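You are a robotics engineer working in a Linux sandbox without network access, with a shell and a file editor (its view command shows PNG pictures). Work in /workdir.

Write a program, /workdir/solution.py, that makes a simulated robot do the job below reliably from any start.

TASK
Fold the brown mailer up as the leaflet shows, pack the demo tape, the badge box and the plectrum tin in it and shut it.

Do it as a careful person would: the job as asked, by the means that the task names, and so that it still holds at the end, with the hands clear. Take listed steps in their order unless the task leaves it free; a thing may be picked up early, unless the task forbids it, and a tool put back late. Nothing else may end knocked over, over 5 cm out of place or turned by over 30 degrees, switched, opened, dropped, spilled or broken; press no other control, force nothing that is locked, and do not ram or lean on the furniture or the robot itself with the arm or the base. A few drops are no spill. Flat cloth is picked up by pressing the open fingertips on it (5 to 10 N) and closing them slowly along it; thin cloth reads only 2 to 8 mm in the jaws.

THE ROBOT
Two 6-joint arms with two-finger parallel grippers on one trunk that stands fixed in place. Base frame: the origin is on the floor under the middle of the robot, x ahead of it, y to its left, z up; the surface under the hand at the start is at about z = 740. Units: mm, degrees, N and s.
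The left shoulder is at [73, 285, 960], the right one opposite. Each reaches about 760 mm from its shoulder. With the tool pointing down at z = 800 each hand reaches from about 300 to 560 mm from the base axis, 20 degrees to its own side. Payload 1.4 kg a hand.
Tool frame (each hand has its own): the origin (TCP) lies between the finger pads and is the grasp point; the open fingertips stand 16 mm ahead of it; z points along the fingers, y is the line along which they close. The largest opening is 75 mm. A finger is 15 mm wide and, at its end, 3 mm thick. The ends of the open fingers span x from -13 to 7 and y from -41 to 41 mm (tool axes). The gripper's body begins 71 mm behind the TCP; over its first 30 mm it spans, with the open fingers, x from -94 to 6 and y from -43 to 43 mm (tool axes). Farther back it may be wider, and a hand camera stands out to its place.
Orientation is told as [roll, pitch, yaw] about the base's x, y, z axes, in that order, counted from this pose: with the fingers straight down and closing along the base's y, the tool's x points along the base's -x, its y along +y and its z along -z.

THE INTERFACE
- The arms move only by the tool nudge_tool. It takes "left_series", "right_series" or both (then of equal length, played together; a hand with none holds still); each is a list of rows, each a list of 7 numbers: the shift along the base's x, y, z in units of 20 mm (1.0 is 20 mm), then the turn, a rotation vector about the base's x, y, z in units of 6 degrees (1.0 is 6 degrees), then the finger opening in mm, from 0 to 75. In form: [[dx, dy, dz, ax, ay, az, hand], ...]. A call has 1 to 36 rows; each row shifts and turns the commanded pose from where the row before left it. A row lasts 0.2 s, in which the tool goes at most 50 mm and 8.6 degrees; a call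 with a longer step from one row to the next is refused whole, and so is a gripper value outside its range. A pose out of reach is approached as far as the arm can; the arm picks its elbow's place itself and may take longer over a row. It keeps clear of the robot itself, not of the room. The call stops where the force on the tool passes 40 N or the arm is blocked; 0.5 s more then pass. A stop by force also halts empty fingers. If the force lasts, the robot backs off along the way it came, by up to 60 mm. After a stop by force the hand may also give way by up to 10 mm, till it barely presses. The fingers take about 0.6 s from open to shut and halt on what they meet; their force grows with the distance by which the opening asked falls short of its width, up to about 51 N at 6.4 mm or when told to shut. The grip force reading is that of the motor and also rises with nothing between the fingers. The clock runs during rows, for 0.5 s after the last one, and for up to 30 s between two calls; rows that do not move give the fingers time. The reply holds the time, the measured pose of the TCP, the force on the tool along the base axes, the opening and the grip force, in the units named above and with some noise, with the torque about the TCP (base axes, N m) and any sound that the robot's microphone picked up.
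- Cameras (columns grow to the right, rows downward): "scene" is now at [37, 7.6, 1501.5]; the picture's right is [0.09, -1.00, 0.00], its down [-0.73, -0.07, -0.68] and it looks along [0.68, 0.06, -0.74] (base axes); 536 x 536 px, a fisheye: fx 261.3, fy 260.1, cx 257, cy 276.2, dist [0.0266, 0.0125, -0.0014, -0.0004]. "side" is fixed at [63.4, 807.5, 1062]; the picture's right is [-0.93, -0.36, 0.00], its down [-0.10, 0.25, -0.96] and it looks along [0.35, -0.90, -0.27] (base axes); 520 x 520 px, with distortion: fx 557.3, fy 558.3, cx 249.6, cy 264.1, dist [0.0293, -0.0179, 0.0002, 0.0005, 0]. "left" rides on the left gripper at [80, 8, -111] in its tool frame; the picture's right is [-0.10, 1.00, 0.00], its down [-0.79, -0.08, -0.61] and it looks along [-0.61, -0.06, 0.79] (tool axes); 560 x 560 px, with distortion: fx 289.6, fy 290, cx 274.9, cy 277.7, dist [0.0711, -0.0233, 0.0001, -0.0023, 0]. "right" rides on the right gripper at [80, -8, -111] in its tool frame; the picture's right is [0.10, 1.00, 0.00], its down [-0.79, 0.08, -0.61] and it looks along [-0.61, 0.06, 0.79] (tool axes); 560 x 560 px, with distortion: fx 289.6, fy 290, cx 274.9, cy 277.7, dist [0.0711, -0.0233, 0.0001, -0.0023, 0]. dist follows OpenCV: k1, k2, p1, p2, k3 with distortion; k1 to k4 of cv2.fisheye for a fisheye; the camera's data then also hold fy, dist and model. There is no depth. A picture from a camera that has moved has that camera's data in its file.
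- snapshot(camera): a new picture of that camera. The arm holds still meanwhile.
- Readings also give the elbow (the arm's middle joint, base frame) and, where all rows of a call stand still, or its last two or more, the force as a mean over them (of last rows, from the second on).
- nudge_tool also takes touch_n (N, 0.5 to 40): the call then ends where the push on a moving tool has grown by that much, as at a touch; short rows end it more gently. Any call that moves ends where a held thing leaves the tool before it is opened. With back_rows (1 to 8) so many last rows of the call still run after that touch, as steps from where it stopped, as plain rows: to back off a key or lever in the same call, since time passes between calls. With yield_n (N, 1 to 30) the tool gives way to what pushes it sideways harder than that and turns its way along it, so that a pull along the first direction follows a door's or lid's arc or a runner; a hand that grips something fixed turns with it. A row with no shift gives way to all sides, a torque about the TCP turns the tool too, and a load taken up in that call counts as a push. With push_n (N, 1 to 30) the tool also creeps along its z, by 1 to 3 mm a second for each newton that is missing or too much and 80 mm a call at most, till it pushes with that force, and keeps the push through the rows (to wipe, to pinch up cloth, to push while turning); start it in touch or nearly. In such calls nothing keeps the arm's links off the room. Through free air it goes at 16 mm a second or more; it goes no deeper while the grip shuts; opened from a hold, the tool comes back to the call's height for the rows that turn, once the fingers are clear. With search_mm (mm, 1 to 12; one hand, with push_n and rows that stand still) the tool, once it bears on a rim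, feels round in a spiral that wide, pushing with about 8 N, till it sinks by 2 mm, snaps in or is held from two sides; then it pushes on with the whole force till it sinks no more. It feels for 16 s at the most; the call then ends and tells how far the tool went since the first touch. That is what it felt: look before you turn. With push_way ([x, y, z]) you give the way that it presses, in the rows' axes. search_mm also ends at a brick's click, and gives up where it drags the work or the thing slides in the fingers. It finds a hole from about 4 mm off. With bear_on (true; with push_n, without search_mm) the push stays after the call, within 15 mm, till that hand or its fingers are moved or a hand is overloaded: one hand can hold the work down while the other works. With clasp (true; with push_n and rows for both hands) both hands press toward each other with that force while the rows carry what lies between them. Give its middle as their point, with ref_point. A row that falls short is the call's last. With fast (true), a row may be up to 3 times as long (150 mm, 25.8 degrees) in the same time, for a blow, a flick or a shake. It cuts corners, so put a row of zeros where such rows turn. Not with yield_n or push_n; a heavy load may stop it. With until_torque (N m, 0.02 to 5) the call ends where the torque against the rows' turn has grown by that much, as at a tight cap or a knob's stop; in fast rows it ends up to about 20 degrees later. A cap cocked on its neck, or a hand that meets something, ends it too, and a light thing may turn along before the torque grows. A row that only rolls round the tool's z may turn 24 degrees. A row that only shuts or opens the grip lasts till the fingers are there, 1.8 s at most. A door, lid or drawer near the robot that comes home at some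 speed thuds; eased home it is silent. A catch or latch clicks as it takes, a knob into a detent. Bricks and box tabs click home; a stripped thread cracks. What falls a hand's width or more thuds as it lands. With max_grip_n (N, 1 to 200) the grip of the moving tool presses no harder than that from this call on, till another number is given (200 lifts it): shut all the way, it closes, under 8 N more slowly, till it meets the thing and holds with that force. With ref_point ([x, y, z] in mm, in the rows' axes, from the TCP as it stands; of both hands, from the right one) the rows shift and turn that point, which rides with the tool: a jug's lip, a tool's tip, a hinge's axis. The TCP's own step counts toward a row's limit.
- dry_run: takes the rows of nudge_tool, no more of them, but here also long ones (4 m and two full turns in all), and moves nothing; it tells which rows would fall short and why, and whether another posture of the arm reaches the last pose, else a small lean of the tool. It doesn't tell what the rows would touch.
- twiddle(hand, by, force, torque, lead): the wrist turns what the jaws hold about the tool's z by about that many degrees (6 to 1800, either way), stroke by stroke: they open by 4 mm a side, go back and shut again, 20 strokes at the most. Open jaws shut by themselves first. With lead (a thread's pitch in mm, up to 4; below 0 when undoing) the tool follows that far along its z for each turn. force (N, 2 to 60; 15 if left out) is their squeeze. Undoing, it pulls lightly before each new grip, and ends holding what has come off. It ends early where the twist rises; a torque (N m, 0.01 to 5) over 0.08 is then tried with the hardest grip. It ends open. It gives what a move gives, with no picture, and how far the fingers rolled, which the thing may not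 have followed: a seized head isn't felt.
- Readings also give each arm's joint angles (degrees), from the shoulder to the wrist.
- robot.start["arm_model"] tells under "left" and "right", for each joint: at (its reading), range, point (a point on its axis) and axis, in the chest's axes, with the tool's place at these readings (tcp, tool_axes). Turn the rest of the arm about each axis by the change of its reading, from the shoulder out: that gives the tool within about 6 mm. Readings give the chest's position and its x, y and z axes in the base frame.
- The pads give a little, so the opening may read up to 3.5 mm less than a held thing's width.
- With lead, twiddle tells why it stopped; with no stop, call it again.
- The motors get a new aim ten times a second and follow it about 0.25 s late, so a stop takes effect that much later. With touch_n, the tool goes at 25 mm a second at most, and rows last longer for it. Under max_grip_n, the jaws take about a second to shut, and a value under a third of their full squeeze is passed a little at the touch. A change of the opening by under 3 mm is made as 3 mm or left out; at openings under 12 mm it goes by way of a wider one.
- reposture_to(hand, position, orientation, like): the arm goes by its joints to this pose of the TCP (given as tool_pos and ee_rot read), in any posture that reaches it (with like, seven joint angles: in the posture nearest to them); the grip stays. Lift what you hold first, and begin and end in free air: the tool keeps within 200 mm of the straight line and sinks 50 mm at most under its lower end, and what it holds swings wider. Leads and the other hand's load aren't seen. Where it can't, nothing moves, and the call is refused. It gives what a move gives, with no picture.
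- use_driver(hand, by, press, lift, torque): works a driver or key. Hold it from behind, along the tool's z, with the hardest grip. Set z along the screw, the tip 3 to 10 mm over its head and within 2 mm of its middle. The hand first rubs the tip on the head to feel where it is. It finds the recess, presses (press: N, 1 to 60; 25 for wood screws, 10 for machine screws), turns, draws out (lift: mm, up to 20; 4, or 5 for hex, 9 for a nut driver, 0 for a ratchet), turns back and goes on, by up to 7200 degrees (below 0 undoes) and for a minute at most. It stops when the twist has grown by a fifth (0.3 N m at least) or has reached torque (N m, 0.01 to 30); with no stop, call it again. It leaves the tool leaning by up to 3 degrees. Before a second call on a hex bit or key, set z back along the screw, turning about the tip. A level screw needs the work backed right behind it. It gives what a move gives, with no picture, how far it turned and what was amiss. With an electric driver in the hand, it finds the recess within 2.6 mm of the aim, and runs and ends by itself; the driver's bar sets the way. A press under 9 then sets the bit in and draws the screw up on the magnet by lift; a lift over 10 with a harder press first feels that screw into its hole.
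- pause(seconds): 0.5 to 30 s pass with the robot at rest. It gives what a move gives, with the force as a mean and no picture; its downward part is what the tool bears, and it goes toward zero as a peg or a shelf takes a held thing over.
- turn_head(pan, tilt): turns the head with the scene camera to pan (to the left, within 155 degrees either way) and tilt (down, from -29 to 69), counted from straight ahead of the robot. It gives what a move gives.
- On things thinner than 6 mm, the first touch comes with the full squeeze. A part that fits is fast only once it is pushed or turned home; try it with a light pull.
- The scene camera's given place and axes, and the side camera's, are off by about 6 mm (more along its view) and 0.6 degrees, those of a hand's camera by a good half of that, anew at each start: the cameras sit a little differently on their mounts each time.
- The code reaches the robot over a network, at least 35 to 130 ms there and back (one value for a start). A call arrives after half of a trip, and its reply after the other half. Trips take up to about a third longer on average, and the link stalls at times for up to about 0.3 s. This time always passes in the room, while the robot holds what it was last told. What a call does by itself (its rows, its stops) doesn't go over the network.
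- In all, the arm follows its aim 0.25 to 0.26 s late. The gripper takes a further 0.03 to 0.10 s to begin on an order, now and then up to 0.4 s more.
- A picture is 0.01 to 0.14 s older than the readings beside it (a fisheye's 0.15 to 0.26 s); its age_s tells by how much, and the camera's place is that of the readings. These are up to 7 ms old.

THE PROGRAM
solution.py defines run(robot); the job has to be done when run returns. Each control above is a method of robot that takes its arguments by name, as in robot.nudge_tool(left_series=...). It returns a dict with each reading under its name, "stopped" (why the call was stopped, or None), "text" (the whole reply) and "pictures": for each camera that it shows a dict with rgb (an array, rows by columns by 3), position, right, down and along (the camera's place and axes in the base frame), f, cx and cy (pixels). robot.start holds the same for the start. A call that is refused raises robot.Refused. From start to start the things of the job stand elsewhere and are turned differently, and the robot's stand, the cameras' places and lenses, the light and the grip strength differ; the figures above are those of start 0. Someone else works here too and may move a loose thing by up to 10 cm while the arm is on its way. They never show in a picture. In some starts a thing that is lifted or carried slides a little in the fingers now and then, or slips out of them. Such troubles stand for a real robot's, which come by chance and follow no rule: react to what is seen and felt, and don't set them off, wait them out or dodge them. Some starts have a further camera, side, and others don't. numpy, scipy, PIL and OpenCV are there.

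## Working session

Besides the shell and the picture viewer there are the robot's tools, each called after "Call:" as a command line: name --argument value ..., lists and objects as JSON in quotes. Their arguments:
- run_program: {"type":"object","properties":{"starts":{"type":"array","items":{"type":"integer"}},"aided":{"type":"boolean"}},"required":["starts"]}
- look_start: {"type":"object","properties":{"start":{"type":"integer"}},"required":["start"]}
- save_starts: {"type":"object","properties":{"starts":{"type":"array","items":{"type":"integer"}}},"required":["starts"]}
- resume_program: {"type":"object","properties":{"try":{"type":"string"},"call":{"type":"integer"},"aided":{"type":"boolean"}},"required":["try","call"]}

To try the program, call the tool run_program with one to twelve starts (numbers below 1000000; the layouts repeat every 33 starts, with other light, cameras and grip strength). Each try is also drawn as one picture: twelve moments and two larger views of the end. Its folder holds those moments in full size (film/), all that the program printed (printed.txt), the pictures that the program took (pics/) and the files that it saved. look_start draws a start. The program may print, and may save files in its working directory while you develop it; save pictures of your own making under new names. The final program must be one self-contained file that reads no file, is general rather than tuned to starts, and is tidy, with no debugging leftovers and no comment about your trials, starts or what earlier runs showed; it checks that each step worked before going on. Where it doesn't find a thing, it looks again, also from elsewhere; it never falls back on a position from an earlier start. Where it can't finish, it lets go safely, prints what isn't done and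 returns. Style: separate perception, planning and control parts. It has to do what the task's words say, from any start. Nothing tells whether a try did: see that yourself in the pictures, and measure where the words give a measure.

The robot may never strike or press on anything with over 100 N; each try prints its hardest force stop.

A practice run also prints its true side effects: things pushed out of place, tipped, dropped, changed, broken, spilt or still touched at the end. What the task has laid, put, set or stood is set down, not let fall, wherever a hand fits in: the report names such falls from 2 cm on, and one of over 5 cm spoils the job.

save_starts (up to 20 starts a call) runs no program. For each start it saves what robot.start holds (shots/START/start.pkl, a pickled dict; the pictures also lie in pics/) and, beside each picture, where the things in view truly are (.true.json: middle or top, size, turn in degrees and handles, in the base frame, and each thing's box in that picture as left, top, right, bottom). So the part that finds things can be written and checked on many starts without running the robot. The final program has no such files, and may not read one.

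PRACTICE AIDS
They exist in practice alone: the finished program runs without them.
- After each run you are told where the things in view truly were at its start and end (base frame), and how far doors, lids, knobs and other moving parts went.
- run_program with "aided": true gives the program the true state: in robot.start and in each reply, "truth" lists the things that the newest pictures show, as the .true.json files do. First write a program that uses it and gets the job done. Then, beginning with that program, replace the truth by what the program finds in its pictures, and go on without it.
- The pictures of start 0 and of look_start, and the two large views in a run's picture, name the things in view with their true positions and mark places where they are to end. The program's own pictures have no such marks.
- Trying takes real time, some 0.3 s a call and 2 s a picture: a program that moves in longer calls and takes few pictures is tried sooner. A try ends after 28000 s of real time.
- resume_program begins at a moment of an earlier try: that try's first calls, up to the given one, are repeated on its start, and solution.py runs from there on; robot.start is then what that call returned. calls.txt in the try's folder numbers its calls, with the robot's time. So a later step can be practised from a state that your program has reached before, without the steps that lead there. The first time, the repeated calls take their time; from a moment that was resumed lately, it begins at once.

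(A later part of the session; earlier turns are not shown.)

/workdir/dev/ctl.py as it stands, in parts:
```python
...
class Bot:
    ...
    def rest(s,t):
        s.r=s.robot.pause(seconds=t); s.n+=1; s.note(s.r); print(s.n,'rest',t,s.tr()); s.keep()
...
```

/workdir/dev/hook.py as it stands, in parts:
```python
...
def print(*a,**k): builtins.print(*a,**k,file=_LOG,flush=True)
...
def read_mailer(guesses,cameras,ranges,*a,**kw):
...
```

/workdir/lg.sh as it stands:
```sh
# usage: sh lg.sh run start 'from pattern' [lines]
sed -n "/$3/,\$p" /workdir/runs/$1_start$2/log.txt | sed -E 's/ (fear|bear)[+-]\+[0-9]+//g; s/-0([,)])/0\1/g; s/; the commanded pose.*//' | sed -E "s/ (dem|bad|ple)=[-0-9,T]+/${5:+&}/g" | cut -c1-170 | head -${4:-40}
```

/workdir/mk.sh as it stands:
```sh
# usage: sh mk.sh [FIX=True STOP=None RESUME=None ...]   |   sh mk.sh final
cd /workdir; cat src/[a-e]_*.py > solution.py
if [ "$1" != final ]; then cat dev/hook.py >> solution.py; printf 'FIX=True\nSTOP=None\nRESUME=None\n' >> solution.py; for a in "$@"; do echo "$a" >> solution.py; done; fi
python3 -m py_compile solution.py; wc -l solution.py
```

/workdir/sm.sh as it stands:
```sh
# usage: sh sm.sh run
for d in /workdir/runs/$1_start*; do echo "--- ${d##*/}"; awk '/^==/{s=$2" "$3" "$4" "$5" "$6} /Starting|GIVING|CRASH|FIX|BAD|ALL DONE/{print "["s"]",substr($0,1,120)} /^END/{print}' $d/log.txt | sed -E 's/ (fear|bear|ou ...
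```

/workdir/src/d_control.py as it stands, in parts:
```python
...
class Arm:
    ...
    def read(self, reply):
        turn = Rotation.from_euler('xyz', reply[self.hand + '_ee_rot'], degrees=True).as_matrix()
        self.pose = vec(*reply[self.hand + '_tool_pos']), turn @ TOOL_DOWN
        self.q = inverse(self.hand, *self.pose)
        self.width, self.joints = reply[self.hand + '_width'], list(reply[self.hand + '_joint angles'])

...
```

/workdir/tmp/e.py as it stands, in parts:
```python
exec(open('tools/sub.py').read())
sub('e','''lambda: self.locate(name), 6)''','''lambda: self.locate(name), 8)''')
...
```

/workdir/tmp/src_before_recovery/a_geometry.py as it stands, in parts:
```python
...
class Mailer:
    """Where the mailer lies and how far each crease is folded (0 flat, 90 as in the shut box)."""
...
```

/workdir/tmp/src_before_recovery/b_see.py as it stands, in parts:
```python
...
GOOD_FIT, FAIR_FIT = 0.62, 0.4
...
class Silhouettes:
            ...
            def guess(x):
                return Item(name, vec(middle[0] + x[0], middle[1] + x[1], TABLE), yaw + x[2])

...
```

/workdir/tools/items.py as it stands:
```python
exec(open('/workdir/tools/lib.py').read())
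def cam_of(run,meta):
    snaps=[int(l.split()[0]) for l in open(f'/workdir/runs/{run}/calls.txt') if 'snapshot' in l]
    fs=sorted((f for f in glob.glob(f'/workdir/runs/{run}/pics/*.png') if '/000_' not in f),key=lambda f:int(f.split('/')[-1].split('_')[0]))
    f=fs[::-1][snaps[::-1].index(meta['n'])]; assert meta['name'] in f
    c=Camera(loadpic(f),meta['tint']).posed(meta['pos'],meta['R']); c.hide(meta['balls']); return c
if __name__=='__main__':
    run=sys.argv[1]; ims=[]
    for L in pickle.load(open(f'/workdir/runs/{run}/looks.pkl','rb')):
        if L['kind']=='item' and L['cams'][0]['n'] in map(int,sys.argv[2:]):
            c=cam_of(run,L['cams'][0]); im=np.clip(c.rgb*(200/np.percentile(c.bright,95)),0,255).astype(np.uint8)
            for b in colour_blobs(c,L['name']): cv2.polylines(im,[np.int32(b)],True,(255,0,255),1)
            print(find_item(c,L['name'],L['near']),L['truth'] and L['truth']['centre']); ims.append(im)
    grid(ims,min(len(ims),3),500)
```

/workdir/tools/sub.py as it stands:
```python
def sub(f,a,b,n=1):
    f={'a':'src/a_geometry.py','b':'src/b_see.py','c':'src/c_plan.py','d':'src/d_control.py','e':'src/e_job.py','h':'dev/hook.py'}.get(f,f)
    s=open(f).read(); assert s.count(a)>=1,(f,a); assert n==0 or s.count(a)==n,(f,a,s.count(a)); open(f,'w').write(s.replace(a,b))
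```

```bash
cd /workdir; sh sm.sh 109
```

```text
--- 109_start77
[289 roll the left wall] Starting over: CHAOS in fold 0.0.
[335 roll the right wall] Starting over: CHAOS in fold 0.6.
END front=89 back=89 lid=-45 top+=90 inner+=89 wing+=-1 top-=89 inner-=91 wing-=-1 @=378,9,-89 dem=464,548,775,-45 bad=356,-530,749,0 ple=439,-566,748,1 sim 702 real 1088
--- 109_start78
[237 roll the left wall] Starting over: CHAOS in fold 0.4.
[283 roll the right wall] Starting over: CHAOS in fold 0.2.
END front=89 back=89 lid=-50 top+=90 inner+=89 top-=89 inner-=90 wing-=-1 @=383,13,-90 dem=361,544,775,-46 bad=354,-465,749,-1 ple=535,-469,748,0 sim 616 real 946
--- 109_start79
[237 roll the left wall] Starting over: CHAOS in fold 0.9.
[282 roll the right wall] Starting over: CHAOS in fold 0.7.
END front=89 back=89 lid=-45 top+=90 inner+=90 wing+=-1 top-=86 inner-=94 @=380,-2,-93 dem=461,547,775,-65 bad=348,-468,749,-1 ple=526,-469,748,179 sim 617 real 976
--- 109_start80
[59 make room for it] Starting over: stopped in row 11 (right hand): the held thing left the tool
[245 roll the left wall] Starting over: CHAOS in fold 0.4.
[291 roll the right wall] Starting over: CHAOS in gather 0.7.
END front=89 back=89 lid=-47 top+=90 inner+=89 wing+=-1 top-=88 inner-=91 wing-=-1 @=378,-4,-88 dem=360,533,775,-46 bad=529,-475,749,0 ple=417,-473,748,0 sim 638 real 976
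--- 109_start81
[237 roll the left wall] Starting over: CHAOS in fold 0.5.
[283 roll the right wall] Starting over: CHAOS in fold 0.5.
[283 roll the right wall] GIVING UP roll the right wall it did not work in 4 attempts
END front=91 back=91 lid=-46 fear+=87 bear+=87 outer+=7 wing+=-1 top-=88 inner-=92 wing-=-1 @=389,-1,-89 dem=464,552,775,-65 bad=534,-471,749,180 ple=427,-468,748,0 sim 778 real 1199
--- 109_start82
[223 roll the left wall] Starting over: CHAOS in fold 0.5.
[313 roll the right wall] Starting over: CHAOS in fold 0.9.
END front=91 back=89 lid=-46 top+=89 inner+=90 wing+=-1 top-=88 inner-=91 wing-=-1 @=374,10,-90 dem=423,548,775,-45 bad=328,-456,749,-21 ple=426,-463,748,0 sim 666 real 1093
--- 109_start83
[234 roll the left wall] Starting over: CHAOS in fold 0.1.
[280 roll the right wall] Starting over: CHAOS in fold 1.0.
END front=89 back=89 lid=-47 top+=90 inner+=89 wing+=-1 top-=89 inner-=91 wing-=-1 @=376,-2,-92 dem=423,547,775,-45 bad=347,-470,749,0 ple=527,-470,748,179 sim 626 real 993
--- 109_start84
[240 roll the left wall] Starting over: CHAOS in squeeze 0.6.
[291 roll the right wall] Starting over: CHAOS in fold 0.9.
END front=89 back=89 lid=-45 top+=90 inner+=90 wing+=-1 top-=88 inner-=92 wing-=-1 @=386,2,-94 dem=422,546,775,-45 bad=349,-466,749,180 ple=532,-466,748,-1 sim 649 real 988
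```

```bash
cd /workdir; sh lg.sh 109 81 'roll the right' 42 | cut -c1-150; echo; sh lg.sh 109 82 'roll the left' 90 | grep -v -E 'pinch|ease|push_home|back_out|leave|let_go|pose_both' | cut -c1-150 | head -40
```

```text
== 283 roll the right wall sim 536 real 821
284 pinch l(-88,29,50) F(-1,-2,0) e(0,-1,0) r(0,0,0) w39.6  
285 pinch l(-88,29,50) F(0,-1,-1) e(1,-1,1) r(0,0,0) w8.8 back=88 inner-=90 @=382,-5,-88 
286 approach l(-95,28,50) F(0,1,2) e(0,-1,1) r(-1,0,0) w8.8 r(274,-10,80) F(-1,-2,1) e(-1,-2,0) r(0,0,0) w0.0 @=382,-4,-88 T9 
287 scoop r(217,-8,16) F(1,1,-1) e(0,-1,2) r(0,0,0) w0.0  
288 set_down l(-88,25,48) F(-1,-1,12) e(0,-4,-2) r(-2,0,0) w8.8 outer+=9 top+=6 inner+=5 @=383,-4,-88 T1 
290 GLANCE 223/292=0.76 0.1s d (-1,1,0) outer+-9 inner--48  
291 fold r(174,-3,91) F(2,1,-1) e(-1,-4,1) r(0,0,0) w0.0 outer+=42 top+=8 inner+=7 @=384,-4,-87 T1 
Starting over: CHAOS in fold 0.5.
292 back_out l(-81,25,103) F(0,0,0) e(0,0,1) r(0,0,0) w33.9 outer+=24 top+=3 inner+=3 @=362,2,-85 T14 
293 pose_both bear+=86 outer+=12 top+=0 inner+=0 @=363,2,-84 
296 SURVEY 742/927=0.80 0.4s d (0,0,0) back-1 outer+-2 top++101 inner++77 inner--48  
297 drag l(-402,9,361) F(0,0,-1) e(1,0,2) r(0,0,0) w33.9 lid=-46 
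298 pinch r(-25,-60,49) F(0,0,0) e(-1,-2,1) r(0,0,0) w50.2  
299 pinch r(-26,-57,49) F(-1,0,0) e(0,-2,1) r(0,0,0) w2.4 @=361,1,-83 
300 track r(-25,-59,48) F(1,-1,-1) e(1,-2,0) r(0,0,0) w2.4 @=383,1,-90 T1 
301 let_go r(-26,-62,109) F(0,0,-1) e(0,-2,1) r(0,0,0) w50.4 @=382,1,-90 
305 SURVEY 739/914=0.81 0.2s d (-1,0,0) top++101 inner++77 inner--48  
306 pinch l(-87,27,50) F(0,-1,0) e(1,-1,0) r(0,1,0) w39.8  
307 pinch l(-88,27,50) F(0,0,0) e(1,0,1) r(0,0,0) w8.8 fear+=86 top-=89 inner-=91 @=383,0,-90 
308 approach l(-88,26,49) F(0,0,5) e(1,-1,0) r(0,0,0) w8.8 r(208,-34,56) F(0,0,1) e(-1,-4,1) r(-1,0,0) w66.4 outer+=9 top+=-1 
309 scoop r(159,4,64) F(3,-3,7) e(0,-5,3) r(-2,2,0) w66.0 outer+=0 top+=0 top-=90 @=388,8,-88 
310 set_down l(-85,24,48) F(0,2,9) e(-5,-1,-2) r(-1,1,1) w8.8  
312 GLANCE 201/315=0.64 0.1s d (-1,-2,-1) outer++10 top++101 inner++77 inner--49  
313 fold r(50,18,62) F(0,-1,0) e(0,-1,1) r(0,0,0) w47.3 outer+=7 @=389,8,-88 
314 fold r(65,10,27) F(0,0,2) e(5,-10,-7) r(-2,-2,0) w35.4 @=388,8,-88 
315 gather r(85,13,21) F(1,-1,1) e(3,-6,-3) r(-1,-1,0) w26.4  
316 squeeze r(88,14,25) F(-1,1,-4) e(1,-9,-9) r(-2,-1,1) w2.2 fear+=89 bear+=89 inner-=90 @=386,5,-89 T1 
317 ease r(88,13,23) F(0,0,0) e(2,-9,-5) r(-2,-1,1) w2.9  
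318 push_home r(89,11,14) F(0,-3,16) e(2,-12,-4) r(-2,-1,1) w2.9 back=91 fear+=90 bear+=90 inner-=91 @=386,5,-89 
319 push_home r(90,8,10) F(1,-3,26) e(3,-15,-7) r(-3,-1,1) w3.1  
320 squeeze r(88,13,22) F(-1,1,-4) e(3,-11,-12) r(-2,-1,1) w2.2 back=90 fear+=89 bear+=89 inner-=90 @=385,3,-89 T1 
321 ease r(82,22,28) F(0,0,1) e(-1,-2,0) r(0,0,0) w12.1 bear+=90 inner-=91 @=385,3,-89 
322 push_home r(89,16,14) F(2,-3,15) e(6,-7,-4) r(-1,-2,0) w12.1 fear+=87 bear+=87 
323 push_home r(90,14,12) F(1,-2,24) e(7,-10,-5) r(-2,-2,0) w12.1  
324 squeeze r(88,20,24) F(-1,2,-4) e(5,-8,-10) r(-2,-2,1) w2.2 fear+=88 bear+=88 top-=91 inner-=90 @=382,1,-90 T2 
325 ease r(87,19,22) F(0,0,0) e(5,-9,-6) r(-2,-2,1) w2.9 bear+=89 top-=90 @=382,1,-90 T1 
326 push_home r(88,17,14) F(1,-2,15) e(6,-11,-4) r(-2,-1,0) w3.1 back=91 inner-=91 @=382,1,-90 
327 push_home r(89,14,11) F(1,-2,24) e(7,-13,-6) r(-3,-1,1) w3.1  
328 squeeze r(87,19,22) F(-1,1,-5) e(5,-9,-12) r(-2,-2,0) w2.2 back=90 fear+=89 top-=91 inner-=90 @=382,1,-90 T1 
329 ease r(83,24,25) F(1,-1,0) e(2,-4,-3) r(-1,-1,0) w12.1 fear+=88 outer+=8 top-=90 @=382,1,-90 
330 push_home r(87,18,14) F(0,-1,14) e(6,-10,-4) r(-2,-2,0) w12.1 fear+=87 bear+=87 inner-=91 

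== 223 roll the left wall sim 419 real 686
224 drag l(-399,-40,360) F(0,0,-1) e(1,-1,1) r(0,0,0) w29.9  
227 track r(-25,-58,49) F(2,0,0) e(0,-4,1) r(0,0,0) w2.4 front=87 back=76 @=377,4,-90 T1 
232 SURVEY 879/906=0.97 0.2s d (0,1,0)  
235 approach r(93,25,46) F(-2,2,0) e(1,-4,-3) r(-1,0,0) w2.1 l(-277,-7,79) F(1,-1,0) e(1,-1,-1) r(0,0,0) w0.0 back=88 outer+=8 @=377,2,-90 T8 
236 scoop l(-220,-7,14) F(-2,0,0) e(0,-1,0) r(0,0,0) w0.0  
237 set_down r(88,22,44) F(0,0,10) e(3,-6,-5) r(-1,-1,0) w2.1 outer+=1 outer-=10 top-=6 inner-=5 @=378,2,-90 
239 GLANCE 245/290=0.84 0.1s d (-2,1,-1) outer--10  
240 fold l(-175,-2,89) F(-3,2,-1) e(0,-2,-1) r(-1,0,0) w0.0 back=91 outer-=42 top-=7 inner-=6 @=379,3,-91 T3 
Starting over: CHAOS in fold 0.5.
245 SURVEY 737/968=0.76 3.3s d (-1,1,0) back-0 outer-+0 top-+89 inner-+96  
246 drag l(-443,-38,361) F(1,1,-1) e(1,-1,2) r(0,0,0) w0.0 bear-=86 
249 track r(-25,-60,52) F(4,-1,2) e(1,-1,4) r(0,0,0) w2.6 base=0 front=87 back=67 @=381,3,-90 
254 SURVEY 783/946=0.83 0.2s d (-1,1,0) top-+89 inner-+96  
257 approach r(89,26,48) F(-1,2,4) e(1,-2,-2) r(0,0,0) w1.9 l(-204,-34,60) F(-1,1,1) e(0,-2,-1) r(-1,0,0) w65.9 back=88 bear+=89 outer-=11 top-=0 inne
258 scoop l(-146,19,68) F(-1,-1,1) e(-1,1,1) r(0,0,0) w65.9 outer-=2 top-=-1 @=383,5,-91 
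259 set_down r(90,23,46) F(0,0,9) e(2,-4,-4) r(-1,0,0) w1.9  
261 GLANCE 235/313=0.75 0.1s d (-4,-1,0) outer-+13 top-+90 inner-+97  
262 fold l(-47,18,60) F(-1,-1,1) e(-1,-1,-1) r(0,0,0) w47.8 outer-=9 
263 fold l(-61,10,26) F(0,0,0) e(-5,-8,-8) r(-2,1,0) w34.7  
264 gather l(-80,13,19) F(0,0,2) e(-2,-5,-5) r(-1,1,0) w25.8 bear-=87 
265 squeeze l(-89,15,26) F(1,1,0) e(-2,-6,-8) r(-1,0,0) w2.1 bear+=90 outer+=1 fear-=89 bear-=89 @=381,4,-90 T1 
269 squeeze l(-89,15,26) F(0,1,-5) e(-3,-7,-8) r(-1,1,-1) w2.1 back=87 bear+=89 outer+=2 fear-=89 bear-=89 @=379,6,-91 T2 
273 squeeze l(-89,27,25) F(2,0,-6) e(-4,-2,-9) r(-1,1,0) w2.1 back=86 bear+=91 outer+=2 fear-=87 bear-=88 @=375,6,-89 T2 
277 squeeze l(-90,26,24) F(1,0,-6) e(-5,-5,-10) r(-1,1,0) w1.9 back=86 bear+=92 outer+=2 fear-=87 bear-=88 @=373,6,-89 T2 
281 squeeze l(-90,30,23) F(1,0,-6) e(-4,-5,-11) r(-1,1,0) w1.9 back=86 bear+=92 outer+=2 fear-=85 bear-=86 @=371,5,-88 T2 
286 attempt l(-241,-14,235) F(0,1,0) e(0,-1,-2) r(0,0,0) w30.1 bear+=90 @=372,5,-89 
291 SURVEY 876/921=0.95 0.4s d (0,1,0) front-8 back+0 outer--1 top-+8 inner--6  
294 approach r(94,26,47) F(-2,1,1) e(0,-2,-3) r(0,-1,0) w2.1 l(-276,-8,79) F(0,0,1) e(0,-2,-1) r(0,0,0) w0.0 back=88 outer+=8 @=373,5,-89 T8 
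295 scoop l(-218,-7,14) F(0,0,-1) e(0,-1,0) r(0,0,0) w0.0  
296 set_down r(88,23,45) F(0,0,10) e(2,-6,-5) r(-1,-1,-1) w2.1 outer+=1 outer-=16 top-=0 @=374,5,-90 
298 GLANCE 244/294=0.83 0.1s d (-3,1,0) front-8 outer--8 top-+6 inner--7  
299 fold l(-85,17,125) F(-2,1,0) e(1,-2,1) r(0,0,0) w56.0 fear-=90 bear-=90 outer-=90 top-=8 inner-=7 @=374,5,-90 T1 
300 fold l(-50,20,94) F(-2,-1,2) e(-3,0,-2) r(0,0,0) w56.0 top-=59 inner-=13 @=374,5,-90 
301 fold l(-60,20,37) F(0,0,3) e(-3,1,3) r(1,0,0) w33.0 front=91 top-=99 inner-=51 
302 gather l(-81,22,29) F(1,-1,4) e(-1,3,5) r(1,0,0) w25.4 bear+=89 top-=98 inner-=64 
303 squeeze l(-88,23,32) F(2,3,-3) e(2,1,-2) r(0,-1,1) w8.3 back=89 bear+=91 outer+=0 top-=69 inner-=111 @=373,3,-89 T1 
308 attempt l(-242,-16,234) F(0,0,0) e(0,-1,-2) r(0,0,0) w29.6  
313 SURVEY 838/875=0.96 0.4s d (0,1,0) back-0 outer--1 top--2 inner--48  
== 313 roll the right wall sim 588 real 969
```

```bash
cd /workdir; grep -n 'def read_mailer' -B62 -A32 src/b_see.py | cut -d- -f2- | cut -c1-125; cat tmp/e4.py
```

```text
    return mailer.placed(*best[1:]), best[0]


def locate_camera(camera, blank):
    """Fit of a camera's true pose to the flat blank, whose place is known."""
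    seen, _ = find_mailer(camera, blank, range(-12, 13, 3), 130)
    T = rot_z(blank.yaw - seen.yaw)
    start = camera.posed(blank.pos + T @ (camera.pos - seen.pos), T @ camera.R)
    return fit_outline(blank, [start], [(15, 3)], reaches=(24, 16, 9, 5, 3, 2))


class Silhouettes:
    """Rates guesses of the mailer by how much card, and how little else, they cover in some pictures."""

    def __init__(self, cameras, centre):
        self.cameras = cameras
        self.evidence, self.slopes = [], []
        for camera in cameras:
            evidence = camera.card_evidence()[::2, ::2]
            pixel_area = (2 * np.linalg.norm(camera.pos - centre) / camera.focal[0]) ** 2
            self.evidence.append(np.where(evidence > 0, evidence, 2 * evidence) * pixel_area)
            shade = cv2.GaussianBlur(np.log(camera.bright + 5), (0, 0), 1.0)
            self.slopes.append(np.dstack(np.gradient(shade)) * camera.clear[..., None])

    def score(self, mailer):
        """The area in square mm."""
        corners = [mailer.corners(name) for name in PANELS]
        cuts = np.cumsum([len(c) for c in corners])[:-1]
        total = 0.0
        for camera, evidence in zip(self.cameras, self.evidence):
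            mask = np.zeros(evidence.shape, np.uint8)
            for outline in np.split(np.round(camera.project(np.vstack(corners)) * 8).astype(np.int32), cuts):
                cv2.fillPoly(mask, [outline], 1, shift=4)
            total += evidence[mask > 0].sum()
        return total

    def contrast(self, mailer, panel):
        """So many mm of a raised panel's rim lie on a step in brightness. That tells it from card behind it."""
        (R, p), (_, way, crease, _) = mailer.frame(panel), PANELS[panel]
        free = (RIM.owners == list(PANELS).index(panel)) & (RIM.points[:, :2] @ way > crease + 7)
        if not free.any():
            return 0.0
        points, total = p + RIM.points[free] @ R.T, 0.0
        for camera, slopes in zip(self.cameras, self.slopes):
            pixels = camera.project(points)
            along = camera.project(points + RIM.tangents[free] @ R.T) - pixels
            across = along * (-1, 1) / (np.linalg.norm(along, axis=1, keepdims=True) + 1e-9)
            steps = abs((camera.read(slopes, pixels[None])[0] * across).sum(1))
            total += np.minimum(steps / 0.06, 1) @ (points[:, 2] > TABLE + 20)
        return total * Rim.SPACING

    def best_angles(self, mailer, ranges):
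        """Search each crease through its range. Where the pictures can't tell, the angle stays."""
        def rating(angle):
            shape = mailer.bent({crease: angle})
            return self.score(shape) + 20 * self.contrast(shape, crease) - 6 * abs(angle - mailer.angles[crease])

        for crease, (low, high) in [*ranges.items()] * min(len(ranges), 2):
            mailer = mailer.bent({crease: max([mailer.angles[crease], *np.arange(low, high + 1, 6)], key=rating)})
        return mailer


345:def read_mailer(guesses, cameras, ranges, slack=(12, 4)):
    """The mailer as the pictures show it. The first camera is the head's.

    The creases named in ranges are searched; where no guess fits, the table around it is searched too.
    """
    silhouettes = Silhouettes(cameras, guesses[0].pos)
    spreads = [(1.0, 0.12)] * len(cameras)

    def refined(guess):
        loose = {**{crease: 2 for crease in ('front', 'back', 'lid')}, **dict.fromkeys(('base', *ranges), 8)}
        loose = {crease: spread for crease, spread in loose.items() if crease in ranges or guess.angles[crease]}
        fit = fit_outline(guess, cameras, spreads, slack, loose)
        searched = silhouettes.best_angles(fit.mailer, ranges)
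        if any(abs(searched.angles[crease] - fit.mailer.angles[crease]) > 5 for crease in ranges):
            fit = fit_outline(searched, cameras, spreads, slack, loose)
        return fit

    fits = []
    for guess in guesses:
        fits.append(refined(guess))
        if fits[-1].share < GOOD_FIT:
            fits.append(refined(find_mailer(cameras[0], guess, range(-28, 29, 4), 140)[0]))
        if fits[-1].share >= GOOD_FIT:
            break
    return max(fits, key=lambda fit: silhouettes.score(fit.mailer))


def coloured_part(name, pixel):
    """Corners, as shares of a thing's size, of the part of it that its colour gives away.

    The corners are blunted as pixels of that many mm blur them.
    """
    low, high, blunt = {TAPE: ((-0.455, -0.38, 0.07), (0.125, -0.38, 0.97), 2.6 * pixel * vec(1, 0, 1)),
exec(open("/workdir/tools/items.py").read().rsplit("if __name__",1)[0])
from multiprocessing import Pool
def one(run):
    res=[]
    try: LL=[L for L in pickle.load(open(f'/workdir/runs/{run}/looks.pkl','rb')) if L['kind']=='survey' and L['truth'] and len(L['cams'])==3 and L['ranges']]
    except Exception: return res
    for L in LL:
        t=Mailer(*L['truth'])
        try: cams=[cam_of(run,k) for k in L['cams']]
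        except Exception: continue
        G=[Mailer(*g) for g in L['guesses']]
        for order,gs in (('as is',G),('prior',[g for g in G if not g.angles['base']][::-1])):
            t0=time.time(); f=read_mailer(gs,cams,L['ranges']); m=f.mailer
            res.append((order,run,L['cams'][0]['n'],round(f.share,2),round(np.linalg.norm((m.pos-t.pos)[:2])),{k:(round(t.angles[k]),round(m.angles[k])) for k in L['ranges'] if abs(m.angles[k]-t.angles[k])>10},time.time()-t0))
    return res
runs=[r.split('/')[-1] for r in sorted(glob.glob('/workdir/runs/10[2-4]_start*'))]
with Pool(2) as P: R=sum(P.map(one,runs),[])
print(len(R),max(r[-1] for r in R))
for o in ('as is','prior'):
    X=[r for r in R if r[0]==o and (r[3]<.7 or r[4]>5 or any(k[0] not in ('top','inner') for k in r[5]))]; print(o,len(X))
    for r in X[:25]: print(*r[1:-1])
```

```bash
cd /workdir; python3 - <<'E'
exec(open('tools/sub.py').read())
sub('b','''    The creases named in ranges are searched; where no guess fits, the table around it is searched too.
''','''    The creases named in ranges are searched; where no guess fits, the table around it is searched too.
    A guess that fits, and is right about the first of these creases, is taken without trying the rest.
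''')
sub('b','''        if fits[-1].share >= GOOD_FIT:
            break
    return max(fits''','''        surprise = any(abs(fits[-1].mailer.angles[crease] - guess.angles[crease]) > 20 for crease in [*ranges][:1])
        if fits[-1].share >= GOOD_FIT and not surprise:
            break
    return max(fits''')
E
cat > tmp/e7.py <<'E'
exec(open("/workdir/tools/items.py").read().rsplit("if __name__",1)[0])
from multiprocessing import Pool
def one(run):
    res=[]
    try: LL=[L for L in pickle.load(open(f'/workdir/runs/{run}/looks.pkl','rb')) if L['kind']=='survey' and L['truth'] and len(L['cams'])==3 and L['ranges']]
    except Exception: return res
    for L in LL:
        t=Mailer(*L['truth']); old=Mailer(*L['got']); G=[Mailer(*g) for g in L['guesses']]; c=next(iter(L['ranges']))
        if abs(old.angles[c]-G[0].angles[c])<17: continue
        try: cams=[cam_of(run,k) for k in L['cams']]
        except Exception: continue
        t0=time.time(); f=read_mailer(G,cams,L['ranges']); m=f.mailer
        res.append((run,L['cams'][0]['n'],str(c),round(f.share,2),round(np.linalg.norm((m.pos-t.pos)[:2])),*['/'.join('%d'%x.angles[k] for k in L['ranges']) for x in (t,old,m)],round(time.time()-t0,1)))
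    return res
runs=[r.split('/')[-1] for r in sorted(glob.glob('/workdir/runs/10[2-9]_start*'))]
with Pool(4) as P: R=sum(P.map(one,runs),[])
print(len(R))
for r in R: print(*r)
E
python3 tmp/e7.py
```

```text
60
104_start49 307 ('outer', 1) 0.94 1 0/29/0/89 0/4/26/89 0/1/28/89 2.4
104_start49 345 ('outer', 1) 0.94 1 0/30/0/89 1/4/24/88 1/1/28/88 2.4
104_start49 392 ('outer', 1) 0.94 1 0/30/0/89 1/4/25/89 0/8/21/89 2.3
104_start49 430 ('outer', 1) 0.93 1 0/30/0/89 1/4/25/89 1/1/28/89 2.7
105_start61 314 ('front ear', -1) 0.58 1 -36/-8 -35/-9 -35/-9 5.8
105_start61 554 lid 0.95 0 -11/61 -14/61 -14/61 2.0
105_start62 274 ('outer', -1) 0.89 1 47/47/1/78 47/1/48/78 47/1/48/78 1.8
105_start62 305 ('outer', -1) 0.76 1 3/65/1/78 20/-2/69/77 17/32/36/77 8.1
105_start62 352 ('outer', -1) 0.67 2 21/98/-26/78 25/0/76/77 25/0/76/77 2.4
105_start62 398 ('outer', -1) 0.69 1 12/97/-26/78 15/2/71/77 15/2/71/77 2.6
105_start63 242 ('front ear', -1) 0.93 0 -39/-7 -38/-8 -38/-8 1.5
105_start63 411 lid 0.95 2 -47 -46 -46 0.8
105_start63 505 lid 0.99 1 30/65 17/66 17/66 6.1
105_start64 516 lid 0.98 0 19/63 7/63 7/63 5.3
105_start65 521 lid 0.94 1 7/63 5/64 5/64 7.1
105_start66 295 ('outer', 1) 0.76 1 17/1/1/88 19/94/91/85 18/3/-4/85 10.5
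105_start66 349 ('outer', 1) 0.92 1 9/-1/-1/89 9/102/73/89 7/-7/6/90 2.8
105_start66 542 lid 0.96 2 30/63 14/63 14/63 7.3
105_start66 595 lid 0.95 3 16/63 13/63 13/63 2.1
105_start67 449 flap 0.94 1 9/-3 7/-4 6/-4 1.3
105_start67 482 lid 0.94 1 7/63 5/63 5/63 5.2
105_start67 506 lid 1.0 1 50/54 48/54 48/55 1.0
105_start67 527 lid 1.0 1 51/53 50/54 50/54 0.9
105_start67 548 lid 0.96 1 51/53 50/53 50/53 0.9
105_start68 305 ('outer', 1) 0.1 202 86/61/78/88 25/-2/0/104 25/-2/0/104 5.3
108_start70 463 flap 0.96 0 36/-2 34/-3 34/-3 4.3
108_start70 502 lid 0.98 0 27/65 11/66 11/66 6.8
108_start71 312 ('outer', -1) 0.87 2 50/55/29/85 51/-2/88/77 51/25/60/77 1.8
108_start72 526 lid 0.98 1 69/104 68/109 68/104 3.7
108_start73 512 lid 0.95 2 7/63 5/63 4/63 7.3
108_start74 278 ('outer', -1) 0.86 2 49/55/29/84 50/3/81/77 50/3/81/77 2.1
108_start74 460 ('wing', -1) 0.91 2 57/-5 61/-11 57/-11 4.2
108_start74 534 lid 0.96 2 23/62 9/63 9/63 6.9
108_start75 272 ('outer', 1) 0.84 2 48/52/4/87 48/1/55/87 48/1/55/87 1.9
108_start75 288 ('outer', 1) 0.86 2 48/53/4/87 48/57/0/88 48/57/0/88 1.9
108_start75 304 ('outer', 1) 0.79 2 48/54/4/88 48/3/57/88 48/2/58/88 1.9
108_start75 329 ('outer', 1) 0.85 2 48/55/5/88 48/0/61/88 48/0/61/88 1.9
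108_start76 332 ('outer', 1) 0.84 2 48/52/10/88 50/1/62/88 50/0/62/88 1.8
108_start76 348 ('outer', 1) 0.87 1 48/52/10/88 50/12/50/88 51/5/57/88 1.9
108_start76 364 ('outer', 1) 0.86 2 48/52/10/88 52/3/58/88 51/4/57/88 2.1
108_start76 389 ('outer', 1) 0.84 1 48/52/10/88 50/0/63/89 50/0/64/89 1.9
109_start77 312 ('outer', -1) 0.87 1 47/48/1/76 49/1/49/76 49/1/50/76 1.8
109_start77 348 ('outer', 1) 0.85 1 47/29/1/88 48/0/30/88 48/0/30/88 1.8
109_start78 260 ('outer', -1) 0.9 1 47/51/3/78 48/57/-3/78 48/57/-3/78 1.8
109_start78 297 ('outer', 1) 0.87 1 47/49/1/87 47/2/50/88 47/2/50/88 1.8
109_start79 259 ('outer', -1) 0.91 1 47/28/1/88 47/2/28/76 47/2/28/76 1.9
109_start79 295 ('outer', 1) 0.86 1 47/29/1/87 48/0/29/87 48/0/29/87 1.3
109_start80 268 ('outer', -1) 0.86 1 48/51/3/77 49/55/-2/77 49/55/-2/77 1.2
109_start80 306 ('outer', 1) 0.9 1 50/55/30/88 51/9/77/88 50/44/43/88 1.1
109_start81 260 ('outer', -1) 0.87 2 47/51/2/77 49/3/49/77 49/3/49/77 0.9
109_start81 294 ('outer', 1) 0.92 1 12/0/0/87 10/100/77/87 10/-7/12/87 1.1
109_start81 340 ('outer', 1) 0.94 1 7/0/0/90 6/103/73/90 6/-5/8/91 1.3
109_start81 377 ('outer', 1) 0.95 1 7/0/0/90 5/103/73/90 5/-5/8/90 1.3
109_start81 414 ('outer', 1) 0.94 1 6/0/0/90 5/103/73/90 5/-3/5/91 1.2
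109_start82 243 ('outer', -1) 0.88 2 15/0/1/70 15/89/96/70 15/0/1/70 4.5
109_start82 289 ('outer', -1) 0.95 1 9/0/0/77 8/6/-6/77 9/-6/6/77 1.2
109_start82 326 ('outer', 1) 0.88 1 47/30/1/88 48/1/30/88 48/1/30/88 0.8
109_start83 257 ('outer', -1) 0.86 2 47/50/1/87 49/0/51/78 49/0/51/78 1.6
109_start83 294 ('outer', 1) 0.87 2 49/54/22/87 50/11/66/88 50/11/66/88 1.4
109_start84 305 ('outer', 1) 0.88 2 49/54/22/88 50/7/70/88 50/32/45/88 1.3
```

```bash
cd /workdir && sh mk.sh final && awk 'length>120' src/*.py solution.py | head; wc -l solution.py && python3 -m py_compile solution.py && (timeout 500 python3 tools/fake.py 99 3 | tail -30)
```

```text
2410 solution.py
2410 solution.py
make room for it 80 35 3.9
fold the front wall 217 89 9.1
fold the back wall 265 111 9.3
turn the right ears in 354 139 10.0
turn the left ears in 404 155 10.2
roll the left wall 458 176 10.7
roll the right wall 496 191 10.9
pack the badge box 550 210 11.3
pack the plectrum tin 587 223 11.6
pack the demo tape 630 237 11.8
fold the left wing 692 260 12.1
fold the right wing 727 273 12.3
fold the tuck flap 764 288 12.5
shut the lid 809 308 12.8
start 3 809
```

```bash
cd /workdir && cat mk.sh && grep -n -i -E "truth|debug|open\(|pickle|savez|imwrite|chaos|start [0-9]|run [0-9]" solution.py | head -30
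```

```text
# usage: sh mk.sh [FIX=True STOP=None RESUME=None ...]   |   sh mk.sh final
cd /workdir; cat src/[a-e]_*.py > solution.py
if [ "$1" != final ]; then cat dev/hook.py >> solution.py; printf 'FIX=True\nSTOP=None\nRESUME=None\n' >> solution.py; for a in "$@"; do echo "$a" >> solution.py; done; fi
python3 -m py_compile solution.py; wc -l solution.py
```

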